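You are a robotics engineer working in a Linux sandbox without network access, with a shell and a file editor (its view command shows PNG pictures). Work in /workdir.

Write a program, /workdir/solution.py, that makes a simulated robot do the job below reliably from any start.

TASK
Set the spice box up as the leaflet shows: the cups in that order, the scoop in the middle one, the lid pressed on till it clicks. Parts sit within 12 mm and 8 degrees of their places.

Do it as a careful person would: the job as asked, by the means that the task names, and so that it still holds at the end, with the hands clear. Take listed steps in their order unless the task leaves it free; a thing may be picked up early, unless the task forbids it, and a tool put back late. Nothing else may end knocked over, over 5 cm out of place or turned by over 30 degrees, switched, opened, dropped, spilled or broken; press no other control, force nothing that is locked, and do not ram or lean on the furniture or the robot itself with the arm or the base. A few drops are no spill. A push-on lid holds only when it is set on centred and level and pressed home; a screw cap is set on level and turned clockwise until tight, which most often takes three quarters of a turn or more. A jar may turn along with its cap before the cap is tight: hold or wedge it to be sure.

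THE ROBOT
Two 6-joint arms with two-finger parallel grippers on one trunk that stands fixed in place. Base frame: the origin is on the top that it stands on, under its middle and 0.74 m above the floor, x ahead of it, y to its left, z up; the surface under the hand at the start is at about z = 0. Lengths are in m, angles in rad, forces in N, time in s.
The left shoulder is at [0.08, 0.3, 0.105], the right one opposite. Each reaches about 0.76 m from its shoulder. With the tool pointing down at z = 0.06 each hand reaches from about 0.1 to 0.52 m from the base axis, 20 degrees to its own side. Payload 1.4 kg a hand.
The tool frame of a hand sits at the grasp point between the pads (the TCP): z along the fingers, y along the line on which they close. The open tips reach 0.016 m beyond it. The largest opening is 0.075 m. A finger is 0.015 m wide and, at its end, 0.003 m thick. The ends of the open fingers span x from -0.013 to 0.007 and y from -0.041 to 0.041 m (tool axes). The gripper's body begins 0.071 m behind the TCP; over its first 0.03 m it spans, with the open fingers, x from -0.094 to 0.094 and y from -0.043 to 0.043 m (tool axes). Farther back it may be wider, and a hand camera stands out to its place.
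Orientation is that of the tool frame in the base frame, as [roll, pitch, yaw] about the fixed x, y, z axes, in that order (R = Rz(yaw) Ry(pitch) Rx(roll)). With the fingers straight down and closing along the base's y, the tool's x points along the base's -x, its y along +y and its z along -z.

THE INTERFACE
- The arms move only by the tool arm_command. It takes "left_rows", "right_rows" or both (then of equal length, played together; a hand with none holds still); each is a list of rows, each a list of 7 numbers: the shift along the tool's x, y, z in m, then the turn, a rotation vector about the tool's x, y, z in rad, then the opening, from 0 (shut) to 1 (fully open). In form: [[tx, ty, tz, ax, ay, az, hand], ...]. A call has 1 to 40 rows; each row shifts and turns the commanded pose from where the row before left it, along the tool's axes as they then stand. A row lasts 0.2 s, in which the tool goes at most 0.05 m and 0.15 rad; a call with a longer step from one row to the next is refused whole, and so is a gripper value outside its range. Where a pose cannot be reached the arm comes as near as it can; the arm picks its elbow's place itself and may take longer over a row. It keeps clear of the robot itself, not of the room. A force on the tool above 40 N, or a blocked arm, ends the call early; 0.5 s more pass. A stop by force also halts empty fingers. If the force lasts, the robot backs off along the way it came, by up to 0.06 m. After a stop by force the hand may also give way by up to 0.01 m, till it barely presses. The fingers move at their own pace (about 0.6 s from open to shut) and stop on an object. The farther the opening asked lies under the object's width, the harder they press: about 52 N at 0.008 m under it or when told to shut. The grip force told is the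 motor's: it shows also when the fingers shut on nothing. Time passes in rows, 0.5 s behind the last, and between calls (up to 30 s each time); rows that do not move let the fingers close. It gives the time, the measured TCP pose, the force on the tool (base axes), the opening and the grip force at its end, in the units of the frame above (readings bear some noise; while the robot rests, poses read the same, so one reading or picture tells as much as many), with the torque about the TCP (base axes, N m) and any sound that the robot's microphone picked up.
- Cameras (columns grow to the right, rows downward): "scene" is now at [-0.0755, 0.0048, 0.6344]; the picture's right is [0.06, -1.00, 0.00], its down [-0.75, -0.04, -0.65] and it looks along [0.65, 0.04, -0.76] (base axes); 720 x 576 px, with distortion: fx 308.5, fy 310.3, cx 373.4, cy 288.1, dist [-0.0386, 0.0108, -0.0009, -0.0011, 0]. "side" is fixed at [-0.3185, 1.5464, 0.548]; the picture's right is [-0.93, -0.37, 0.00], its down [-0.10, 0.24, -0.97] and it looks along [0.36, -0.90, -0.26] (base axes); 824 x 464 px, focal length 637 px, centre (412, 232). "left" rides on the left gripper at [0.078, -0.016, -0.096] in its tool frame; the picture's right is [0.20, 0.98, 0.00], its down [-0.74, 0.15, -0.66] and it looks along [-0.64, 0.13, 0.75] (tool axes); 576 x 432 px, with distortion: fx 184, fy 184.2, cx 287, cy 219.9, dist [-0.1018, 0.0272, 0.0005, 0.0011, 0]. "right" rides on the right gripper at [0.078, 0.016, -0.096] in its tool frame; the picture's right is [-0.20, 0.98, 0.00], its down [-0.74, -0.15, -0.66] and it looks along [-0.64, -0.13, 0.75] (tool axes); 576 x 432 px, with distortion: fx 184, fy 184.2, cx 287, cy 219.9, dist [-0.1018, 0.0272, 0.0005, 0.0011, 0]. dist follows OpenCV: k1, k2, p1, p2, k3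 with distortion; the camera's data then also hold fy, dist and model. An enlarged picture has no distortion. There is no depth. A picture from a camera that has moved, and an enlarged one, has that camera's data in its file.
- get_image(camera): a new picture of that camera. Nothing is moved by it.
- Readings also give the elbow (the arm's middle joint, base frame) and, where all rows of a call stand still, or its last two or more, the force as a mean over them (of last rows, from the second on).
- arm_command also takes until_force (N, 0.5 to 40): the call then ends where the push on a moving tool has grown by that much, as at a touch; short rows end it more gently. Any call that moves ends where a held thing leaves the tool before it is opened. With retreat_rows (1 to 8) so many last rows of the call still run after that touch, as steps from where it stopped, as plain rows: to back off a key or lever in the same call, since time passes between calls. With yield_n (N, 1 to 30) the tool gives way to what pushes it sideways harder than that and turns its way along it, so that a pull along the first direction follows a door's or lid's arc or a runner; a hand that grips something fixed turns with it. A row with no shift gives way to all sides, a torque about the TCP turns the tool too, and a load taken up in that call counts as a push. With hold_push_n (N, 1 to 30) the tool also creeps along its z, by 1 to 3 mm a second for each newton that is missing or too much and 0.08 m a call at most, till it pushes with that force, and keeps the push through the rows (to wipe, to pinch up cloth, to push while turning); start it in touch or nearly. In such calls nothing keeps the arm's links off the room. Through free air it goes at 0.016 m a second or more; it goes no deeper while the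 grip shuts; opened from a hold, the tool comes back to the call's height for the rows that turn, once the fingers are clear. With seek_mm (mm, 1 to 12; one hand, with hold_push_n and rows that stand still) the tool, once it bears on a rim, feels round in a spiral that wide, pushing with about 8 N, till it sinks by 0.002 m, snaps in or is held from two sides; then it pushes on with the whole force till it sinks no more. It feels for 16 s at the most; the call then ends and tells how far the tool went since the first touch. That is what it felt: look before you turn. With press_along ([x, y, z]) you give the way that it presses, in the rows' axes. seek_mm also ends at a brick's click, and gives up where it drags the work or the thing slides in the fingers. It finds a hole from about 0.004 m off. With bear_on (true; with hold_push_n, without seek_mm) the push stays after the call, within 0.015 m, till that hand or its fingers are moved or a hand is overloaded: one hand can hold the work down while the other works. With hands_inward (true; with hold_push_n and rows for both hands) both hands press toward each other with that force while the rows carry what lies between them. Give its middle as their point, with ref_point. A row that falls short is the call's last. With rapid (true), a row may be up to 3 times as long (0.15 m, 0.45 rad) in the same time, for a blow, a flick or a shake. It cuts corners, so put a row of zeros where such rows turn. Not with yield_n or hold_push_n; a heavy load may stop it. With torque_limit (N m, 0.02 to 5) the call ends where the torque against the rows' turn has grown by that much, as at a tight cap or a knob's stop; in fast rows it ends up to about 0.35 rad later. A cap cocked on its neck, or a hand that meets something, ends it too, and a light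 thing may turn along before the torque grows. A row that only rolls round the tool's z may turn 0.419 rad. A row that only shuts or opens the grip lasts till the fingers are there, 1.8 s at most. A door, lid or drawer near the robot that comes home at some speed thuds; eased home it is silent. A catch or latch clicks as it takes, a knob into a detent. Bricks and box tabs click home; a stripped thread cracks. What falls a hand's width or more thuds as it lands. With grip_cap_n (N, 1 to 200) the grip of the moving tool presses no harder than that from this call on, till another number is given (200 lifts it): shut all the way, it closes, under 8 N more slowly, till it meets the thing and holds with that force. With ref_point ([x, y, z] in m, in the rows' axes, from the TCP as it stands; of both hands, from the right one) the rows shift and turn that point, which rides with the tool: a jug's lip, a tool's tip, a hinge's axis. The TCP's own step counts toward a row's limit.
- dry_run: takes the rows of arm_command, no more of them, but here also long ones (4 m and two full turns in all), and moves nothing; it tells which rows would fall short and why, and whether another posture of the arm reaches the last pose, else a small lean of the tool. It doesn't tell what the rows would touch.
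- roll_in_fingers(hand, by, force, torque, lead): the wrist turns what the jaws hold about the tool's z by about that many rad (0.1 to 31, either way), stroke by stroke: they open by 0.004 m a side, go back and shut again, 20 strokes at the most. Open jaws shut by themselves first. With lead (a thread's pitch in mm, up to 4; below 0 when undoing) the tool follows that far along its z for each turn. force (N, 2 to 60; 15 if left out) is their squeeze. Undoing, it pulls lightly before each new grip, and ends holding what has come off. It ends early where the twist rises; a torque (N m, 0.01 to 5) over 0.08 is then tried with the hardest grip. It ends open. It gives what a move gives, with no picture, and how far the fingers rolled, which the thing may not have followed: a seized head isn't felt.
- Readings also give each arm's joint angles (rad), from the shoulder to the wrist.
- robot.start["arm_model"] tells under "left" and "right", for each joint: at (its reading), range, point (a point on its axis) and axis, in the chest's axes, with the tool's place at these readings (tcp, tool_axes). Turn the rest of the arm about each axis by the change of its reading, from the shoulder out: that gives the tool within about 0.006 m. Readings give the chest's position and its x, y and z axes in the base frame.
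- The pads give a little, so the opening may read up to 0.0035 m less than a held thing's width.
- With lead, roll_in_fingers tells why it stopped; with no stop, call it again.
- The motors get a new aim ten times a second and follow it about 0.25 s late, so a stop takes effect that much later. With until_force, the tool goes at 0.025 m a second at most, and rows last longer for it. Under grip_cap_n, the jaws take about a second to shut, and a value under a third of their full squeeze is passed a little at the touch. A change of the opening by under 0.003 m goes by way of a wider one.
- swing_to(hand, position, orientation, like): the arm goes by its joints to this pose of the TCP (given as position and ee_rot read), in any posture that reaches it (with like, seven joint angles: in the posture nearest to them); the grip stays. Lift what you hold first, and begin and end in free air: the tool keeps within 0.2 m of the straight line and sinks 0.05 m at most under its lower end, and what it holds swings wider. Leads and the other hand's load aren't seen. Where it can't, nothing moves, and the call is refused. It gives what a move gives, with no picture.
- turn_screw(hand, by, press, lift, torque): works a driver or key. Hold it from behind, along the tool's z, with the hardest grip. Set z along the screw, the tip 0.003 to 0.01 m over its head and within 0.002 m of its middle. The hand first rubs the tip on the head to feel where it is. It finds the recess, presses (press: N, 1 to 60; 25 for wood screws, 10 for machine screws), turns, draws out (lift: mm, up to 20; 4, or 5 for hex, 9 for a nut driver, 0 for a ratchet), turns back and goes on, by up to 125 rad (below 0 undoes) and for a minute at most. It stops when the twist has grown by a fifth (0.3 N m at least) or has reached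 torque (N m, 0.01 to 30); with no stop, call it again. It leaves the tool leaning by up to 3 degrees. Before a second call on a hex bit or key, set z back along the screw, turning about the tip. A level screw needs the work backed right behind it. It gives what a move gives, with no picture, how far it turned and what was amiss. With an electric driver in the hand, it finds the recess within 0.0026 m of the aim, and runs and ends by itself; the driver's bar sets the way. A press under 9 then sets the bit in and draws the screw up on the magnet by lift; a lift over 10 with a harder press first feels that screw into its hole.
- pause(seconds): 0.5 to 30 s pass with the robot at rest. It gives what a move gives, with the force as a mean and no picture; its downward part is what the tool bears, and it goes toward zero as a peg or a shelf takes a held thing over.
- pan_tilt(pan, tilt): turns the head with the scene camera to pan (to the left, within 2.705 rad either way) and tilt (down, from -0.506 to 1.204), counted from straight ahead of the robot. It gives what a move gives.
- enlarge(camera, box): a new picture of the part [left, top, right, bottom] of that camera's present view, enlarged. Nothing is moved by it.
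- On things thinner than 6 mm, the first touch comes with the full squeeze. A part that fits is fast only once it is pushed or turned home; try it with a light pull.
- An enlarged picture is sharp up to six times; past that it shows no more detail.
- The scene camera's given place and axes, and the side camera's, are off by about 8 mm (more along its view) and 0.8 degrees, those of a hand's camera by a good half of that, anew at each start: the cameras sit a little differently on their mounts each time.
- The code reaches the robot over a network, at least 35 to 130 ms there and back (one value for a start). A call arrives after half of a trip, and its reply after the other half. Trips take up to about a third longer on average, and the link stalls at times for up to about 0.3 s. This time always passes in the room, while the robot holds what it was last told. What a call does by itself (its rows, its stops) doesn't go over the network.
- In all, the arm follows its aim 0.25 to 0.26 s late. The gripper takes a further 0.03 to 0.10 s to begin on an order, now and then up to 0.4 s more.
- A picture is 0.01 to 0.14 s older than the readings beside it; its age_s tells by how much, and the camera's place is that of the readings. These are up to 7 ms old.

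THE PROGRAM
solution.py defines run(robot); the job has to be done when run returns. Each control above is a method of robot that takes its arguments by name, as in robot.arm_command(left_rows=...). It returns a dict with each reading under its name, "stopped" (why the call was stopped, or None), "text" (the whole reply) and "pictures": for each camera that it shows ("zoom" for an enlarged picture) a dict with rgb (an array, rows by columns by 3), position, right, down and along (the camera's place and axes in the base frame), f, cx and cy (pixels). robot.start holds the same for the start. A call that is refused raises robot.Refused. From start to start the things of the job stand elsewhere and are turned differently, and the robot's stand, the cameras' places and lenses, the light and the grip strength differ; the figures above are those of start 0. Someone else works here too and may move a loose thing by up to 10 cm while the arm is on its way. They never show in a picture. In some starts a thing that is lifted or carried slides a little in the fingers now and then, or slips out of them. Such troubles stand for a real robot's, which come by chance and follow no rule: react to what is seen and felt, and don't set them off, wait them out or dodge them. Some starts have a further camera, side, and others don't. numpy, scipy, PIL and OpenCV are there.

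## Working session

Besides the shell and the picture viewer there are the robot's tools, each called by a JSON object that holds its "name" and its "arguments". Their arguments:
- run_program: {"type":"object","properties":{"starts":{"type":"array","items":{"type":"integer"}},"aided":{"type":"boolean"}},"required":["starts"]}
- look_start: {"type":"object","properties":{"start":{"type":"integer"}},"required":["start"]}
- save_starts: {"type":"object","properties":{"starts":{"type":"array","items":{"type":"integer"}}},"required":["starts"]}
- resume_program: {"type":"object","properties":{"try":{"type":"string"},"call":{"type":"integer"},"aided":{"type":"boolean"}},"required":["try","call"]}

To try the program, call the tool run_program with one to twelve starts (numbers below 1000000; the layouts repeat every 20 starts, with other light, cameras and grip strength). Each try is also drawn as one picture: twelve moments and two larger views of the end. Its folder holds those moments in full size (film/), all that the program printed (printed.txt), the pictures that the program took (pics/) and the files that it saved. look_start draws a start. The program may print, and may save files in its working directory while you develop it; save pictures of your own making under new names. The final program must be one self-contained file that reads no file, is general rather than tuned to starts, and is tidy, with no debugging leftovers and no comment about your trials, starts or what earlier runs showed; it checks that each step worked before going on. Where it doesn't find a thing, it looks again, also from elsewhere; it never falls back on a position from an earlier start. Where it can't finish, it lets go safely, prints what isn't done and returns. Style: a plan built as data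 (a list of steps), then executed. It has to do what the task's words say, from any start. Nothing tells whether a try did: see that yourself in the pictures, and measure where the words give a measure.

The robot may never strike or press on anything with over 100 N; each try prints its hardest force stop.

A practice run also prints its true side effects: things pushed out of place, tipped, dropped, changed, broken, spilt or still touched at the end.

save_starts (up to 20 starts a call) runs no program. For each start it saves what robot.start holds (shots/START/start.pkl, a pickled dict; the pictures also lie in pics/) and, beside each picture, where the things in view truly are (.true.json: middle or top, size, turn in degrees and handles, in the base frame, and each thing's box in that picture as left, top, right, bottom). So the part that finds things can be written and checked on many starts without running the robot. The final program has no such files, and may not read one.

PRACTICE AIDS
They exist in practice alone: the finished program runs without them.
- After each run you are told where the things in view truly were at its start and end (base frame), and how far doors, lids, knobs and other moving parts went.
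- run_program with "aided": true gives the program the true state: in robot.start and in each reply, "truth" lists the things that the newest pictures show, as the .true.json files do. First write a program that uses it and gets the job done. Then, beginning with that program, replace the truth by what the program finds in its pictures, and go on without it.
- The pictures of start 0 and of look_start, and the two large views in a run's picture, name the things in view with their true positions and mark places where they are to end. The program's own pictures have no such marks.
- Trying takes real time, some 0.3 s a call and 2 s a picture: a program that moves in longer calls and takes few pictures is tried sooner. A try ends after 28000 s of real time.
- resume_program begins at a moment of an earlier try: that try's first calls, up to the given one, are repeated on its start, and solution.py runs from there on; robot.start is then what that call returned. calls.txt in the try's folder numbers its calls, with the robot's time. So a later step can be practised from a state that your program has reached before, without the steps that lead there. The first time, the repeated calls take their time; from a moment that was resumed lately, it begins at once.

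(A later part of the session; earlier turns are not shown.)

View /tmp/m.png

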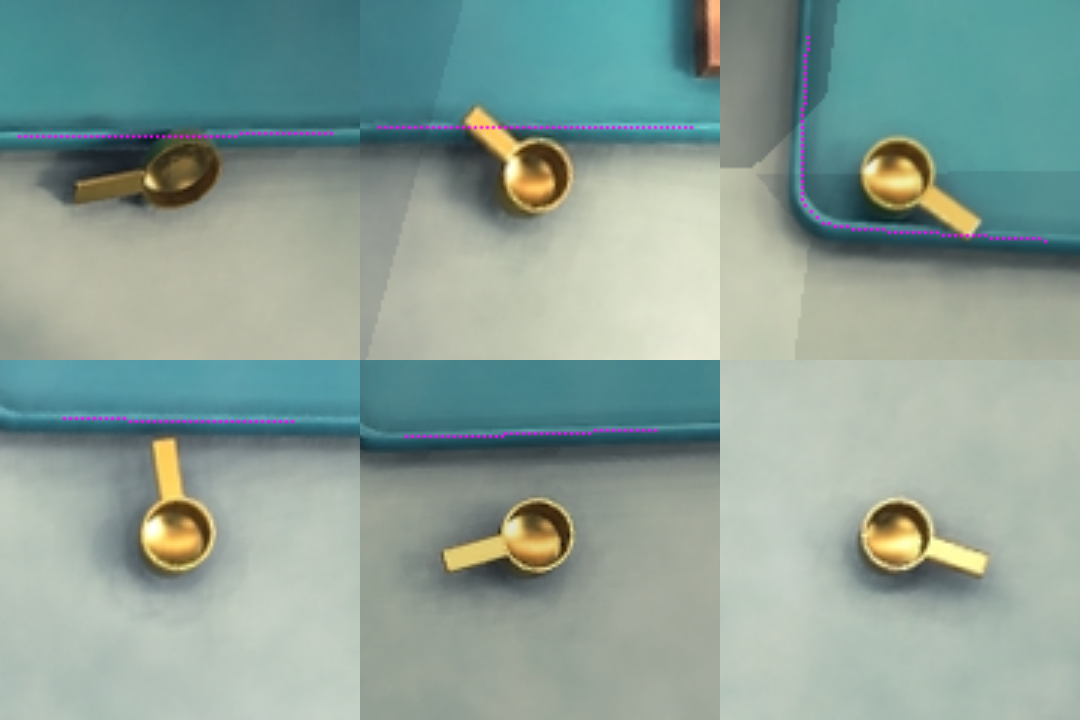

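```bash
cd /workdir && wc -l src/*.py && cat build.sh
```

```text
  149 src/a_head.py
  196 src/b_view.py
  160 src/b_view_solids.py
  293 src/c_arm.py
  127 src/d_plan.py
   56 src/dev.py
  158 src/e_survey.py
  470 src/f_work.py
   20 src/x_collect.py
   30 src/x_look.py
   22 src/x_play.py
   23 src/x_probe.py
   29 src/x_runup.py
 1733 total
#!/bin/bash
cd /workdir; cat src/[a-h]_*.py src/dev.py src/${1:-x_probe}.py > solution.py
```

```bash
cd /workdir && cat src/a_head.py src/c_arm.py
```

```text
"""Sets up the spice box as its leaflet shows: seven cups, the scoop, the lid.

The head camera finds the things.  Every grip and every placing is then steered
with the hand's camera, which measures the rims of cups and tin against the
fingertips, so that the errors of the arm's own readings drop out.
"""
import heapq
import itertools
import re
from collections import namedtuple

import cv2
import numpy as np
from scipy.optimize import linear_sum_assignment
from scipy.spatial.transform import Rotation

UP = np.array([0.0, 0.0, 1.0])
FINGERS_DOWN = np.diag([-1.0, 1.0, -1.0])

# The ring of cups as the leaflet shows it from above: clockwise from the far side.
MIDDLE = "turmeric"
RING = ["chilli", "coconut", "mustard", "pink salt", "cardamom", "cumin"]
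CUPS = [MIDDLE] + RING

# How the spices look (red, green, blue).
COLOURS = {"turmeric": (155, 107, 31), "chilli": (120, 38, 39), "coconut": (184, 177, 172), "mustard": (30, 32, 42),
           "pink salt": (160, 108, 118), "cardamom": (84, 112, 65), "cumin": (85, 66, 50)}

# The things (m).  A rim's radius is that of the middle of its top face.
RIM_WIDTH = 0.0015
CUP_RIM, CUP_RADIUS, CUP_HEIGHT, SPICE_DEPTH = 0.02725, 0.0278, 0.042, 0.013
TIN_RIM, TIN_INSIDE, TIN_HEIGHT, TIN_FLOOR = 0.0904, 0.0895, 0.05, 0.004
BOWL, BOWL_WALL, BOWL_DEPTH, SCOOP_HEIGHT = 0.012, 0.00105, 0.0083, 0.012
HANDLE_END, HANDLE_HALF, HANDLE_THICK = 0.0318, 0.00375, 0.002
KNOB, KNOB_BEVEL, KNOB_HEAD, KNOB_NECK, KNOB_HEIGHT = 0.0159, 0.002, 0.0158, 0.0116, 0.0252
LID_RADIUS, LID_HEIGHT, LID_PROUD = 0.096, 0.037, 0.028
TRAY_FLOOR, TRAY_HEIGHT, TRAY_RIM = 0.004, 0.012, 0.006
RING_RADIUS = 0.0587

# The hand (m, rad, N).
FULL_GAP = 0.075
FINGERTIP = np.array([0.0, 0.0, 0.016])
CARRY_HEIGHT = 0.12
OPEN_GROUND = 0.44
RUN_UP = np.array([0.018, 0.014, 0.014, 0.03, 0.03, 0.03])
SETTLING_ROWS = 3
TOUCH, PRESS = 12, 28


class Trouble(Exception):
    """A step did not work out."""


# ---------------------------------------------------------------- geometry

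def turn(vector):
    return cv2.Rodrigues(np.asarray(vector, float))[0]


def turn_vector(matrix):
    return Rotation.from_matrix(matrix).as_rotvec()


def unit(vector):
    vector = np.asarray(vector, float)
    return vector / np.maximum(np.linalg.norm(vector, axis=-1, keepdims=True), 1e-12)


def length(vector):
    return float(np.linalg.norm(vector))


def wrap(angle):
    return (angle + np.pi) % (2 * np.pi) - np.pi


def heading(angle):
    return np.array([np.cos(angle), np.sin(angle), 0.0])


def bearing(vector):
    return float(np.arctan2(vector[1], vector[0]))


def at_height(point, z):
    return np.array([point[0], point[1], z])


def proper(matrix):
    u, _, vt = np.linalg.svd(matrix)
    return u @ vt


def align(a, b):
    """The least turn that takes direction a to direction b."""
    a, b = unit(a), unit(b)
    axis = np.cross(a, b)
    return turn(unit(axis) * np.arctan2(length(axis), a @ b))


def attitude(yaw, tilt, lean=0.0):
    """Tool axes: facing along yaw, the fingers tilted ahead about the line on which they close."""
    return turn([0, 0, yaw]) @ turn([0, -tilt, 0]) @ turn([lean, 0, 0]) @ FINGERS_DOWN


def attitude_angles(axes):
    yaw, pitch, lean = Rotation.from_matrix(axes @ FINGERS_DOWN).as_euler("ZYX")
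    return yaw, -pitch, lean


def circle(centre, normal, radius, count=96):
    """Points of a circle and its tangents there."""
    a = unit(np.cross([0, 1, 0], normal))
    b = np.cross(unit(normal), a)
    t = np.arange(count)[:, None] * 2 * np.pi / count
    return centre + radius * (np.cos(t) * a + np.sin(t) * b), np.cos(t) * b - np.sin(t) * a



class Solid(namedtuple("Solid", "centre axes seen", defaults=(np.eye(3), 0.0))):
    """A thing's pose: the middle of its top and its axes, with the share of its edges that a picture showed."""

    @property
    def normal(self):
        return self.axes[:, 2]

    @property
    def yaw(self):
        return bearing(self.axes[:, 0])

    @property
    def slant(self):
        return float(np.arccos(min(self.axes[2, 2], 1.0)))

    def at(self, point):
        return self.centre + point @ self.axes.T

    def own(self, point):
        return (point - self.centre) @ self.axes

    def carrying(self, other):
        """A pose that is given in this one's axes, in the axes that this one is given in."""
        return Solid(self.at(other.centre), self.axes @ other.axes, other.seen)

    def relative(self, other):
        return Solid(self.own(other.centre), self.axes.T @ other.axes, other.seen)

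    def upright(self):
        return self._replace(axes=turn(self.yaw * UP))

# ---------------------------------------------------------------- the arms

class Chain:
    """The kinematics of one arm."""
    JOINTS = [0, 1, 3, 4, 5, 6]

    def __init__(self, model, chest):
        self.home = np.array(model["at"])[self.JOINTS]
        self.limits = np.array(model["range"])[self.JOINTS] + [0.025, -0.025]
        self.limits[2, 0] = 0.45
        self.points = np.array(model["point"])[self.JOINTS] + chest
        self.spins = unit(np.array(model["axis"])[self.JOINTS])
        self.tool = np.array(model["tcp"]) + chest, proper(np.array(model["tool_axes"]).T)
        self.foot = at_height(self.points[0], 0.0)

    def forward(self, joints):
        axes, shift = np.eye(3), np.zeros(3)
        spins, points = np.empty((6, 3)), np.empty((6, 3))
        for i in range(6):
            spins[i], points[i] = axes @ self.spins[i], axes @ self.points[i] + shift
            step = turn(spins[i] * (joints[i] - self.home[i]))
            axes, shift = step @ axes, step @ (shift - points[i]) + points[i]
        place = axes @ self.tool[0] + shift
        return place, axes @ self.tool[1], np.vstack([np.cross(spins, place - points).T, spins.T])

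    def solve(self, place, axes):
        """The joints for the nearest pose that the arm reaches; the attitude gives way before the place."""
        azimuth = bearing(place - self.foot)
        joints = self.home.copy()
        joints[0] = azimuth * self.spins[0, 2]
        joints[5] = wrap(attitude_angles(axes)[0] - azimuth) * self.spins[5, 2]
        joints = np.clip(joints, *self.limits.T)
        weights = np.array([1, 1, 1, 0.02, 0.02, 0.02])
        for _ in range(40):
            here, held, slopes = self.forward(joints)
            miss = np.r_[place - here, cv2.Rodrigues(axes @ held.T)[0].ravel()] * weights
            slopes = slopes * weights[:, None]
            for _ in range(3):
                step = np.linalg.solve(slopes.T @ slopes + 2e-6 * np.eye(6), slopes.T @ miss)
                stuck = np.abs(np.clip(joints + step, *self.limits.T) - joints) < 1e-9
                if not slopes[:, stuck].any():
                    break
                slopes[:, stuck] = 0
            if np.abs(step).max() < 2e-4:
                break
            joints = np.clip(joints + step * min(1, 0.4 / np.abs(step).max()), *self.limits.T)
        return joints

    def nearest(self, place, axes):
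        return self.forward(self.solve(place, axes))[:2]

    def shortfall(self, place, axes):
        """By how much (rad) the attitude must give way; a place out of reach counts as much more."""
        here, held = self.nearest(place, axes)
        return length(turn_vector(held @ axes.T)) + 30 * length(here - place)

    def influence(self, joints):
        """How the arm's errors shift and turn the tool: each joint's offset, the sag of three, and what is left."""
        here, home = (np.hstack([slopes, slopes[:, 1:4] * slopes[2, 1:4]])
                      for slopes in (self.forward(joints)[2], self.forward(self.home)[2]))
        here[:3] -= home[:3]
        return np.hstack([here, np.eye(6)[:, :5]])


def finger_edges(gap):
    """The outer edges and tips of both fingers as the hand's camera sees them, in tool axes."""
    lines = [([7, 1.9, 10.8], [7, 5.9, -12.9], 12), ([7, 5.9, -13.9], [7, 16.0, -38.7], 10),
             ([7, 0.2, 12.3], [7, 1.0, 12.3], 4)]
    points, tangents = [], []
    for side, (a, b, count) in itertools.product((-1, 1), lines):
        points.append((np.linspace(a, b, count) * 1e-3 + [0, gap / 2, 0]) * [1, side, 1])
        tangents.append(np.tile(unit(np.subtract(b, a)) * [side, 1, side], (count, 1)))
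    return np.vstack(points), np.vstack(tangents)


class Arm:
    """One arm with its gripper and its camera.

    The readings are off by centimetres and degrees.  A Kalman filter learns their errors from
    the rims that the camera measures: tool is its pose in the room's frame, aim in that of the readings.
    """
    ERRORS = np.array([0.015, 0.03, 0.03, 0.05, 0.03, 0.03] + [0.05] * 3 + [0.01, 0.01, 0.003] + [0.005] * 2)
    DRIFT = np.array([0.0] * 9 + [0.001] * 3 + [0.008] * 2)

    def __init__(self, robot, side):
        self.robot, self.side = robot, side
        self.chain = Chain(robot.start["arm_model"][side], np.array(robot.start["chest position"]))
        self.foot = self.chain.foot
        self.errors, self.doubt, self.levelled = np.zeros(len(self.ERRORS)), np.diag(self.ERRORS ** 2), False
        self.note(robot.start)
        self.aim = place, axes = self.read_pose
        self.opening, self.sounds = 1.0, ""
        self.lens = robot.start["pictures"][side]
        seen = View(self.lens)
        self.eye = axes.T @ (seen.place - place), axes.T @ seen.axes

    def note(self, reading):
        self.reading, self.gap = reading, reading[self.side + "_grip_width"]
        self.force = np.array(reading[self.side + "_ft_force"])
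        self.joints = np.array(reading[self.side + "_joint angles"])[Chain.JOINTS]
        self.read_pose = place, axes = (np.array(reading[self.side + "_position"]),
                                        Rotation.from_euler("xyz", reading[self.side + "_ee_rot"]).as_matrix())
        error = self.chain.influence(self.joints) @ self.errors
        self.tool = Solid(place + error[:3], turn(error[3:]) @ axes)

    def as_read(self, place, axes):
        """What the readings show when the tool is at a pose."""
        read = place, axes
        for _ in range(2):
            error = self.chain.influence(self.chain.solve(*read)) @ self.errors
            read = place - error[:3], turn(-error[3:]) @ axes
        return read

    def learn(self, found, known):
        """Learns from a level thing that was just measured, and whose place is known.  Gives it as it lies then."""
        seen, miss = self.tool.relative(found), known - found.centre
        slopes = self.chain.influence(self.joints)
        slopes = np.vstack([slopes[:3] + np.cross(slopes[3:].T, found.centre - self.tool.centre).T, slopes[3:5]])
        self.doubt = self.doubt + np.diag(self.DRIFT ** 2)
        across = max(0.004, 0.3 * length(miss[:2]))
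        noise = np.diag(np.array([across, across, 0.002, 0.002, 0.002]) ** 2)
        gain = self.doubt @ slopes.T @ np.linalg.inv(slopes @ self.doubt @ slopes.T + noise)
        self.errors = self.errors + gain @ np.r_[miss, np.cross(found.normal, UP)[:2]]
        self.doubt = self.doubt - gain @ slopes @ self.doubt
        self.levelled = True
        self.note(self.reading)
        return self.tool.carrying(seen)

    def rows(self, poses):
        rows, start = [], self.aim
        for place, axes in poses:
            rows.append([*(start[1].T @ (place - start[0])), *turn_vector(start[1].T @ axes), self.opening])
            start = place, axes
        return [[float(value) for value in row] for row in rows]

    def command(self, rows, **options):
        self.note(self.robot.arm_command(**{self.side + "_rows": rows}, **options))
        self.sounds += str(self.reading.get("heard", ""))
        stopped = self.reading["stopped"]
        if stopped:
            self.aim = self.read_pose
        return stopped

    def follow(self, poses, pace, **options):
        """Moves the aim through the poses, by pace (m) a row at most, and lets the links come to rest.

        Gives the reason if it was stopped.
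        """
        steps, last = [], self.aim
        for place, axes in (self.chain.nearest(*pose) for pose in poses):
            swing = turn_vector(axes @ last[1].T)
            count = int(max(length(place - last[0]) / pace, length(swing) / 0.14)) + 1
            steps += [(last[0] + (place - last[0]) * k / count, turn(swing * k / count) @ last[1])
                      for k in range(1, count + 1)]
            last = place, axes
        steps += [last] * SETTLING_ROWS
        for first in range(0, len(steps), 40):
            batch = steps[first:first + 40]
            stopped = self.command(self.rows(batch), **options)
            if stopped:
                return stopped
            self.aim = batch[-1]
            if length(self.aim[0] - self.read_pose[0]) > 0.03:
                self.aim = self.read_pose
                return "the arm fell short"
        return None

    def shift(self, vector, pace=0.015, **options):
        return self.follow([(self.aim[0] + vector, self.aim[1])], pace, **options)

    def corrected(self, point, goal, axes):
        """The aim that brings a point of the tool to its goal, if the arm trails it as it does now."""
        wanted, (place, held) = self.as_read(goal - axes @ point, axes), self.read_pose
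        place, axes = self.aim[0] + wanted[0] - place, wanted[1] @ held.T @ self.aim[1]
        reached = self.chain.nearest(place, axes)[1]
        return place + (axes - reached) @ point, reached

    def approach(self, point, goal, axes):
        """Brings a point of the tool to its goal with a run-up, so that friction and play always lie the same way."""
        aim = self.corrected(point, goal, axes)
        joints = self.chain.solve(*aim)
        way = np.ones(6)
        way[1:4] = np.sign(np.linalg.solve(self.chain.forward(joints)[2], [0, 0, -1, 0, 0, 0]))[1:4]
        before = self.chain.forward(joints - way * RUN_UP)[:2]
        return self.follow([before, before, aim], 0.012)

    def lower(self, point, goal, axes):
        """Lowers a point of the tool to its goal, or till it bears on something.  Gives by how much it stays short."""
        short = (self.tool.at(point) - goal)[2]
        for _ in range(3):
            before = short
            stopped = self.follow([self.corrected(point, goal, axes)], 0.012, until_force=TOUCH)
            short = (self.tool.at(point) - goal)[2]
            if short < 0.0015 or before - short < 0.002 or stopped and "force" not in stopped:
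                break
        return short

    def arc(self, start, end):
        """Poses from start to end that swing round the arm's foot, but no farther ahead than the two."""
        def polar(place, axes):
            out = place - self.foot
            yaw, tilt, lean = attitude_angles(axes)
            return np.array([bearing(out), length(out[:2]), out[2], wrap(yaw - bearing(out)), tilt, lean])
        a, b = polar(*start), polar(*end)
        change = b - a
        way = length([change[0] * max(a[1], b[1]), change[1], change[2]])
        count = int(max(way / 0.03, length([change[0] + change[3], change[4], change[5]]) / 0.125)) + 1
        ahead = max(start[0][0], end[0][0], self.foot[0] + 0.27) - self.foot[0]
        poses = []
        for azimuth, radius, z, roll, tilt, lean in np.linspace(a, b, count + 1)[1:]:
            radius = min(radius, ahead / max(np.cos(azimuth), 1e-3))
            poses.append((self.foot + heading(azimuth) * radius + z * UP, attitude(azimuth + roll, tilt, lean)))
        return poses

    def route(self, place, axes):
        """The way to a pose: out of the far side and away from the foot first, into them last."""
        def gate(place, axes):
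            out = at_height(place - self.foot, 0.0)
            share = min(1.0, (OPEN_GROUND - self.foot[0]) / max(out[0], 1e-3))
            return place + out * (max(share, 0.2 / length(out)) - 1), axes
        end = self.as_read(place, axes)
        stops = [self.aim, end]
        if abs(bearing(place - self.foot) - bearing(self.aim[0] - self.foot)) > 0.15:
            stops[1:1] = gate(*self.aim), gate(*end)
        return [pose for a, b in zip(stops, stops[1:]) for pose in self.arc(a, b)]

    def travel(self, place, axes, pace=0.04):
        return self.follow(self.route(place, axes), pace)

    def is_clear(self, place, axes):
        """Whether the arm can go down to a pose without meeting the robot."""
        poses = self.route(at_height(place, CARRY_HEIGHT), axes)[::-3][::-1] + [self.as_read(place, axes)]
        rows = self.rows([self.chain.nearest(*pose) for pose in poses])
        report = self.robot.dry_run(**{self.side + "_rows": rows}).get(self.side + " hand would fall short", "")
        return str(len(rows)) not in re.findall(r"\d+", report.split("(")[0])

    def set_gap(self, gap, **options):
        self.opening = float(np.clip(gap / FULL_GAP, 0, 1))
        return self.command([[0, 0, 0, 0, 0, 0, self.opening]], **options)

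    def press(self):
        """Pushes down step by step till something snaps or the push is as hard as it may be, and eases off again."""
        start = self.aim
        for _ in range(12):
            if "snap" in self.sounds or self.force[2] > PRESS or self.shift(-0.002 * UP):
                break
            log("    press", self.force, self.tool.centre * 1000, "true", in_tin("lid"))
        self.follow([start], 0.012)
        return "snap" in self.sounds

    def placed(self, picture):
        return View(picture, self.tool.at(self.eye[0]), self.tool.axes @ self.eye[1])

    def enlarge(self, box):
        return self.robot.enlarge(camera=self.side, box=box)["pictures"]["zoom"]

    def look(self, centre, radius):
        """A picture from the hand that shows a level disc."""
        return self.placed(self.enlarge(box_around(self.placed(self.lens), circle(centre, UP, radius)[0], 4)))

    def calibrate(self):
        """Finds where the camera sits against the fingers, from their outline open and shut."""
        views, edges = [], []
        box = box_around(self.placed(self.lens), self.tool.at(finger_edges(FULL_GAP)[0]), 14)
        for gap in (0.0, FULL_GAP):
            self.set_gap(gap)
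            views.append(View(self.enlarge(box), *self.eye))
            edges.append(finger_edges(self.gap))
        view = views[1]
        detector = Steps(np.linalg.norm(view.image - views[0].image, axis=2), 3.0)
        points, tangents = (np.vstack(part) for part in zip(*edges))
        trials = []
        for far in np.arange(-0.015, 0.0151, 0.003):
            along = far * unit(-view.place)
            shift, score = best_shift(detector, *view.outline(points + along, tangents), 45)
            moved = view.place + view.ray(view.pixel(along) + shift) * length(along - view.place)
            trials.append((score, np.r_[moved, 0, 0, 0]))
        x, seen = fit_curve(view, detector, lambda x: (points @ turn(x[3:]).T + x[:3], tangents),
                            max(trials, key=lambda t: t[0])[1], [0.01] * 3 + [0.005] * 3)
        log("calibrate", self.side, x * 1000, seen.mean())
        if seen.mean() > 0.6:
            self.eye = turn(-x[3:]) @ (self.eye[0] - x[:3]), turn(-x[3:]) @ self.eye[1]
        return seen.mean() > 0.6


def box_around(view, points, margin):
    """A box in the picture, of the picture's own shape, that holds the points."""
    pixels = view.pixel(points)
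    low, high = pixels.min(0) - margin, pixels.max(0) + margin
    size = view.size * np.clip(max((high - low) / view.size), 0.12, 1.0)
    corner = np.clip((low + high - size) / 2, 0, view.size - size)
    return [int(value) for value in (*corner, *(corner + size))]
```

```bash
cd /workdir && cat src/d_plan.py src/e_survey.py src/dev.py src/x_probe.py
```

```text
# ---------------------------------------------------------------- choosing grips

# A way to hold a thing: the point of it that comes between the pads, and how far under that the fingertips go; the
# way that the hand faces, from the thing's x (None if it is round); where along the fingertips it is held; its width.
Grip = namedtuple("Grip", "cost point depth facing slide width opening")
# A kind of thing: how to measure it, the share of its edges that must show, its size, and the ways to hold it.
Kind = namedtuple("Kind", "find least radius height squeeze grips")
# An upright cylinder that the hand must keep off; with a bore it is a wall.
Obstacle = namedtuple("Obstacle", "top radius bore", defaults=(0.0,))
# How a hand stands to take or leave a thing.
Stance = namedtuple("Stance", "cost arm grip tilt yaw")

CUP_GRIPS = [Grip(cost, (0, 0, 0), 0.012, None, slide, 0.055, opening)
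             for cost, slide, opening in ((0, 0, 0.072), (0.4, -0.004, 0.072), (0.4, 0.004, 0.072), (2, 0, 0.06))]
CUP = Kind(find_cup, 0.5, CUP_RADIUS, CUP_HEIGHT, 25, CUP_GRIPS)
HANDLE_GRIPS = [Grip(0, (0.02, 0, 0), 0.006, facing, 0, 0.0075, 0.016) for facing in (np.pi, 0)]
BOWL_GRIPS = [Grip(1 + 100 * abs(slide), (0, 0, 0), 0.006, facing, slide, 0.024, 0.032)
              for facing in np.radians([180, 0, 45, -45, 135, -135]) for slide in (0, -0.004, 0.004)]
LENGTH_GRIPS = [Grip(1, (0.01, 0, 0), 0.006, facing, 0, 0.044, 0.054) for facing in (np.pi / 2, -np.pi / 2)]
SCOOP = Kind(find_scoop, 0.5, HANDLE_END, SCOOP_HEIGHT, 15, HANDLE_GRIPS + BOWL_GRIPS + LENGTH_GRIPS)
LID = Kind(find_knob, 0.5, KNOB, LID_HEIGHT, 50, [Grip(0, (0, 0, 0), 0.017, None, 0, 0.032, 0.055)])
KINDS = dict(dict.fromkeys(CUPS, CUP), scoop=SCOOP, lid=LID)

TILTS = sorted(np.radians([-15, -8, 0, 8, 14, 20, 25, 30, 35, 40]), key=lambda tilt: abs(tilt - 0.33))
YAWS = np.radians(np.arange(-180, 180, 10))
HAND_BODY = np.array([[x, y, z] for x, z in ((0.094, -0.078), (0.06, -0.09), (0.007, -0.071), (-0.094, -0.071))
                      for y in np.linspace(-0.042, 0.042, 5)])
WORST, NEAR_ROBOT = 14, 0.19


def finger_points(gap):
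    points = [[x, gap / 2 + max(0.003, 0.0014 + 0.16 * up, 0.4 * up - 0.006), FINGERTIP[2] - up]
              for up in (0, 0.003, 0.006, 0.009, 0.012, 0.016, 0.02, 0.026, 0.035, 0.05)
              for x in np.linspace(-0.007 - up, 0.007, 7)]
    return np.vstack([points, np.multiply(points, [1, -1, 1])])


def clearance(points, obstacles):
    """The least distance of any of the points from the obstacles."""
    if not obstacles:
        return np.inf
    tops, radii, bores = map(np.array, zip(*obstacles))
    offsets = points[:, None] - tops
    out = radial(offsets)
    return np.maximum(np.maximum(out - radii, bores - out), offsets[..., 2]).min()


def from_robot(point, arm):
    """How far a point is from the head's post or the nearer arm's foot."""
    return min(radial(point - arm.foot * mirror) for mirror in ([0, 0, 0], [1, 1, 1], [1, -1, 1]))


def grip_tip(grip):
    return FINGERTIP + [grip.slide, 0, 0]


def grip_point(pose, grip):
    return pose.at(np.array(grip.point)) - grip.depth * UP


class Site:
    """A thing's pose at which a hand is to take or leave it with one grip."""

    def __init__(self, pose, grip, gap, obstacles, arms, cost):
        self.point, self.grip, self.fingers = grip_point(pose, grip), grip, finger_points(gap)
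        self.yaws = YAWS if grip.facing is None else [pose.yaw + grip.facing]
        self.obstacles = [obstacle for obstacle in obstacles if radial(obstacle.top - self.point) < obstacle.radius + 0.15]
        self.arms = [arm for arm in arms if radial(self.point - arm.foot) < 0.63]
        self.cost, self.queues = cost, {}
        if grip in BOWL_GRIPS:
            self.obstacles += [Obstacle(pose.at(np.array([x, 0, 0])), HANDLE_HALF - 0.002) for x in (0.016, 0.02, 0.024)]
        if grip.facing is not None:
            self.cost += (np.arcsin(pose.axes[2] @ heading(grip.facing + np.pi / 2)) / 0.25) ** 2

    def twist(self, arm, place, axes):
        """What it costs that the wrist is rolled."""
        roll = abs(wrap(attitude_angles(axes)[0] - bearing(self.point - arm.foot)))
        return 0.3 * roll ** 2 + (max(roll - 1.8, 0) / 0.08) ** 2

    def crowding(self, arm, place, axes):
        """What it costs that fingers and hand come near other things, or near the arm's own foot."""
        body = place + HAND_BODY @ axes.T
        room = min(clearance(body, self.obstacles), body[:, 2].min() - 0.004)
        own = radial(np.vstack([body, place]) - arm.foot).min()
        return ((max(0.004 - clearance(place + self.fingers @ axes.T, self.obstacles), 0) / 0.002) ** 2
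                + (max(0.022 - room, 0) / 0.006) ** 2 + (max(0.09 - own, 0) / 0.03) ** 2)

    def strain(self, arm, place, axes):
        """What it costs that the arm comes near the end of its reach."""
        out = heading(bearing(place - arm.foot))
        place, axes = arm.as_read(place + 0.008 * out, turn(0.05 * np.cross(UP, out)) @ axes)
        return sum((arm.chain.shortfall(place + rise * UP, axes) / allowed) ** 2 for rise, allowed in ((0, 0.02), (0.065, 0.04)))

    def blocking(self, arm, place, axes):
        nearer = place - 0.004 * heading(bearing(place - arm.foot)) - 0.006 * UP
        return np.inf if from_robot(self.point, arm) < NEAR_ROBOT and not arm.is_clear(nearer, axes) else 0.0

    def stance(self, arm, tilt, limit):
        """The least costly way for an arm to stand here with this tilt, if it costs less than limit."""
        costs = self.twist, self.crowding, self.strain, self.blocking
        queue = self.queues.setdefault((arm, tilt), [(self.cost, 0, yaw) for yaw in self.yaws])
        while arm in self.arms and queue[0][0] < limit:
            cost, stage, yaw = queue[0]
            if stage == len(costs):
                return Stance(cost, arm, self.grip, tilt, yaw)
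            axes = attitude(yaw, tilt)
            cost += costs[stage](arm, self.point - axes @ grip_tip(self.grip), axes)
            heapq.heapreplace(queue, (cost, stage + 1, yaw))
        return None


def best_carry(sources, targets, limit=WORST):
    """The best stance in which to take a thing, with the cost of the whole carry.

    Sources and targets map grips to sites.  Arm and tilt stay the same, so that the thing stays upright.
    """
    best = None
    for tilt, grip in itertools.product(TILTS, [grip for grip in sources if grip in targets]):
        cost = grip.cost + ((tilt - 0.3) / 0.35) ** 2 + (max(tilt - 0.45, 0) / 0.11) ** 2
        for arm in sources[grip].arms:
            start = sources[grip].stance(arm, tilt, limit - cost)
            end = start and targets[grip].stance(arm, tilt, limit - cost - start.cost)
            if end:
                limit = cost + start.cost + end.cost
                best = start._replace(cost=limit)
    return best

# ---------------------------------------------------------------- looking over the table

CELL = 0.001
TABLE = np.stack(np.meshgrid(np.arange(0.0, 0.7, CELL), np.arange(-0.76, 0.7, CELL), [0.0], indexing="ij"), -1)[:, :, 0]
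TILES = [[left, top, left + 0.4, top + 0.4] for left in (0.0, 0.3, 0.6) for top in (0.2, 0.52)]


def from_above(views, images, z):
    """The images laid on a level plane; where several show a cell, the one that has it nearest its middle."""
    plan, best = None, np.zeros(TABLE.shape[:2])
    for view, image in zip(views, images):
        coarse = view.pixel(TABLE[::10, ::10] + [4.5 * CELL, 4.5 * CELL, z]).astype(np.float32)
        pixels = cv2.resize(coarse, None, fx=10, fy=10, interpolation=cv2.INTER_LINEAR)
        inset = np.minimum(pixels, view.size - 1 - pixels).min(-1)
        part = sample(image, pixels)
        plan = np.zeros_like(part) if plan is None else plan
        plan[inset > best], best = part[inset > best], np.maximum(best, inset)
    return plan


def shifted(plan, vector):
    matrix = np.array([[1, 0, -vector[1] / CELL], [0, 1, -vector[0] / CELL]])
    return cv2.warpAffine(plan, matrix, plan.shape[::-1], borderMode=cv2.BORDER_REPLICATE)


def best_cells(scores, z, apart, count):
    """The places of the highest peaks of a plan."""
    tops = scores == cv2.dilate(scores, np.ones((15, 15)))
    tops &= scores > 0
    points = TABLE[tops] + z * UP
    return [points[i] for i in peaks(points, scores[tops], apart, count)] if tops.any() else []


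def ring_scores(whiteness, radius):
    """How well a thin bright ring fits around each cell."""
    scores = np.zeros_like(whiteness)
    for way in map(heading, np.arange(24) * np.pi / 24):
        line = whiteness - np.maximum(shifted(whiteness, 0.003 * way), shifted(whiteness, -0.003 * way))
        line = blur(np.sqrt(np.clip(line, 0, 20)), 30 * radius)
        scores += shifted(line, radius * way) + shifted(line, -radius * way)
    return scores / 48


def spice_colour(view, top):
    """The colour of what a cup holds."""
    points = top + np.vstack([hoop(radius, -SPICE_DEPTH, 24)[0] for radius in (0.005, 0.01, 0.015, 0.02)])
    in_sight = radial(passing(view.place, points, top[2]) - top) < 0.021
    return np.median(sample(view.image, view.pixel(points[in_sight])), 0)


def spot_scores(plan, inner, outer):
    """By how much each cell stands out from its surroundings on nearly all sides."""
    plan = blur(plan, inner / CELL)
    around = np.sort([shifted(plan, outer * heading(angle)) for angle in np.arange(8) * np.pi / 4], 0)
    return plan - around[-2]


def colour_code(colour):
    red, green, blue = np.log(np.add(colour, 4.0))
    return np.array([red - green, blue - green, 0.35 * green])


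class Survey:
    """One look over the table with the head's camera."""

    def __init__(self, robot):
        self.robot = robot
        self.whole = View(robot.get_image(camera="scene")["pictures"]["scene"])
        self.tiles = [self.enlarge([int(value) for value in np.tile(self.whole.size, 2) * tile]) for tile in TILES]
        self.whiteness = self.plan(lambda image: image.min(2), TIN_HEIGHT - 0.004)

    def enlarge(self, box):
        return View(self.robot.enlarge(camera="scene", box=box)["pictures"]["zoom"])

    def zoom(self, centre, radius):
        return self.enlarge(box_around(self.whole, circle(centre, UP, radius)[0], 4))

    def tile(self, point):
        return max(self.tiles, key=lambda view: np.minimum(view.pixel(point), view.size - view.pixel(point)).min())

    def plan(self, measure, z):
        return from_above(self.tiles, [measure(view.image) for view in self.tiles], z)

    def rim(self, point, radius, sure):
        """The rim at a point, from a closer look if there is a doubt."""
        found = find_ring(self.tile(point), Solid(point), radius, 0.003, 0.0, 0.01, trust=0.003)
        if 0.45 < found.seen < sure:
            found = find_ring(self.zoom(point, radius + 0.02), Solid(point), radius, 0.003, 0.0, 0.01, trust=0.003)
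        return self.lowered(found, point[2]).upright()

    def lowered(self, found, z):
        """A pose moved along the line of sight to the height that it is known to have."""
        return found._replace(centre=passing(self.whole.place, found.centre[None], z)[0])

    def tin(self):
        for point in best_cells(ring_scores(self.whiteness, TIN_RIM), TIN_HEIGHT, 0.03, 3):
            found = self.rim(point, TIN_RIM, 0.8)
            if found.seen > 0.55:
                return {"tin": found}
        return {}

    def cups(self, names):
        """The cups that show, told apart by their colours."""
        points = best_cells(ring_scores(self.whiteness, CUP_RIM), CUP_HEIGHT + TRAY_FLOOR / 2, 0.045, len(names) + 3)
        rims = [rim for rim in (self.rim(point, CUP_RIM, 0.9) for point in points) if rim.seen > 0.62]
        costs = np.array([[length(colour_code(spice_colour(self.whole, rim.centre)) - colour_code(COLOURS[name]))
                           + 0.6 * (1 - rim.seen) for rim in rims] + [0.5] * len(names) for name in names])
        log("  survey cups", np.array([r.seen for r in rims]), np.array([costs[i, j] for i, j in zip(*linear_sum_assignment(costs))]))
        return {names[i]: rims[j] for i, j in zip(*linear_sum_assignment(costs)) if j < len(rims)}

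    def lid(self):
        z = TRAY_FLOOR + LID_HEIGHT
        darkness = self.plan(lambda image: -np.log(image.max(2) + 10), z - 0.011)
        fits = [find_knob(self.tile(point), Solid(point), 0.025, 0.02)
                for point in best_cells(spot_scores(darkness, 0.006, 0.04), z, 0.04, 14)]
        for fit in sorted(fits, key=lambda fit: -fit.seen)[:3]:
            found = find_knob(self.zoom(fit.centre, 0.05), self.lowered(fit, z), 0.01, 0.05)
            log("  survey lid", fit.seen, found.seen, found.centre)
            if found.seen > 0.68 and abs(found.centre[2] - z) < 0.07:
                return {"lid": self.lowered(found, z).upright()}
        return {}

    def scoop(self, cups):
        z = SCOOP_HEIGHT + TRAY_FLOOR / 2
        scores = spot_scores(self.plan(goldness, z), 0.005, 0.03)
        points = [point for point in best_cells(scores * (scores > 0.3), z, 0.04, 8)
                  if all(radial(passing(self.whole.place, point[None], cup[2]) - cup)[0] > CUP_RADIUS for cup in cups)]
        for point in points[:4]:
            found = find_scoop(self.zoom(point, 0.05), Solid(point), 0.02, 1.3)
            log("  survey scoop", found.seen, found.centre)
            if found.seen > 0.58:
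                return {"scoop": self.lowered(found, z)}
        return {}

    def tray_rim(self, point):
        """Points along the top of a blue or teal tray's rim, where it passes near a point."""
        tint = self.plan(lambda image: (image[..., 1:].mean(2) - image[..., 0]) / (image.max(2) + 12), 0.008)
        away = radial(TABLE - point)
        tint = blur(tint, 1) * (away < 0.075)
        patches = cv2.findContours(np.uint8(tint > max(0.25, 0.65 * tint.max())), cv2.RETR_EXTERNAL, cv2.CHAIN_APPROX_SIMPLE)
        tray = np.zeros(away.shape, np.uint8)
        for patch in patches[0]:
            if cv2.contourArea(patch) * CELL ** 2 > 0.001:
                cv2.fillConvexPoly(tray, cv2.convexHull(patch), 1)
        inset = cv2.distanceTransform(tray, cv2.DIST_L2, 5) * CELL
        return TABLE[(np.abs(inset - TRAY_RIM / 2) < CELL / 2) & (away < 0.055)][::2] + TRAY_HEIGHT * UP

    def bare_spots(self):
        """Places with nothing but the table top around them."""
        plan = self.plan(lambda image: np.log(image + 10), 0.0)
        lightness, hues = plan.mean(2), blur(plan - plan.mean(2, keepdims=True), 3)
        inside = (np.abs(TABLE[..., 0] - 0.27) < 0.16) & (np.abs(TABLE[..., 1]) < 0.32)
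        edges = np.abs(blur(lightness, 1.5) - blur(lightness, 4)) > 0.035
        odd = np.linalg.norm(hues - np.median(hues[:250][inside[:250]], 0), axis=2) > 0.12
        room = cv2.distanceTransform(np.uint8(~edges & ~odd), cv2.DIST_L2, 5) * CELL * inside
        points, room = TABLE[::10, ::10].reshape(-1, 3), room[::10, ::10].ravel()
        return [points[i] for i in peaks(points, np.where(room > 0.045, room, -np.inf), 0.04, 30)]

import pickle as _pickle, time as _time
np.set_printoptions(precision=2, suppress=True, linewidth=200)
_LOG = []
_OUT = open('log.txt', 'w')
_STATE = {"truth": {}, "n": 0, "t": 0}
def log(*a):
    print("[%d %.0fs]" % (_STATE["n"], _STATE["t"]), *[(np.round(x, 3) if isinstance(x, (np.ndarray, float)) else x) for x in a], flush=True, file=_OUT)
class Spy:
    def __init__(s, robot):
        s.r = robot; s.start = robot.start; s.Refused = robot.Refused
        _STATE["truth"] = {t["name"]: t for t in robot.start.get("truth", [])}
        _LOG.append(("start", {}, s.slim(robot.start)))
    def slim(s, r):
        r = dict(r)
        r["pictures"] = {c: dict(p, rgb=None) for c, p in r.get("pictures", {}).items()}
        return r
    def __getattr__(s, name):
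        def call(**kw):
            _STATE["n"] += 1
            r = getattr(s.r, name)(**kw)
            _STATE["t"] = r.get("t", _STATE["t"])
            for t in r.get("truth", []): _STATE["truth"][t["name"]] = t
            _LOG.append((name, kw, s.slim(r)))
            if r.get("stopped"): log("STOPPED", r["stopped"])
            for k in r:
                if "sound" in k or "hear" in k: log("SOUND", k, r[k])
            return r
        return call
def truth(name):
    return _STATE["truth"].get(name)
def dev_save():
    _pickle.dump(_LOG, open("log.pkl", "wb")); _pickle.dump(_POSES, open("poses.pkl", "wb"))
_NAMES = {"turmeric": "turmeric cup", "chilli": "red chilli cup", "coconut": "coconut cup", "mustard": "mustard seed cup", "pink salt": "pink salt cup",
          "cardamom": "cardamom cup", "cumin": "cumin cup", "tin": "round spice tin", "lid": "spice tin lid", "scoop": "spice scoop"}
def true_top(name):
    t = truth(_NAMES[name])
    return at_height(t["centre"], t["foot_top_z"][1])
_POSES = {}
_enlarge = Arm.enlarge
def _spy_enlarge(self, box):
    picture = _enlarge(self, box)
    _POSES[_STATE["n"]] = (self.tool[:2], self.eye)
    return picture
Arm.enlarge = _spy_enlarge
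def true_pose(name):
    t = truth(_NAMES[name])
    if not t: return None
    c = np.array(t["centre"]); h = {"tin": .05, "lid": .037, "scoop": .012}.get(name, .042)
    return c + h / 2 * UP - (0.01 * heading(np.radians(t["yaw"])) if name == "scoop" else 0), t["yaw"], t["tilt"]
def off_truth(name, pose):
    t = true_pose(name)
    return "" if not t else "%s" % np.round((pose.centre - t[0]) * 1000).astype(int) + (" y%.0f/%.0f" % (np.degrees(pose.yaw), t[1]) if name == "scoop" else "") + (" t%.0f/%.0f" % (np.degrees(pose.slant), t[2]) if t[2] > 1 else "")
def in_tin(name):
    t = true_pose(name)
    return "" if not t else "%s tilt %d%s" % (np.round((t[0] - true_pose("tin")[0]) * 1000).astype(int), t[2], " yaw %d" % t[1] if name == "scoop" else "")
def run(robot):
    robot = Spy(robot)
    try:
        b = Bench(robot)
        for a in b.arms: a.calibrate()
        b.survey()
        setbacks = 0
        while setbacks < 4:
            pending = [n for n in ORDER if not b.is_done(n)]
            if not pending: break
            try:
                b.put(pending[0])
                if not b.is_done(pending[0]): raise Trouble("not in place")
            except Trouble as e:
                setbacks += 1
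                log("TROUBLE", e)
                b.recover()
        for a in b.arms: b.park(a)
        robot.get_image(camera="scene")
        log("END", *["%s %s" % (n[:4], in_tin(n)) for n in ORDER])
    finally:
        dev_save()
ORDER = CUPS + ["scoop", "lid"]
```

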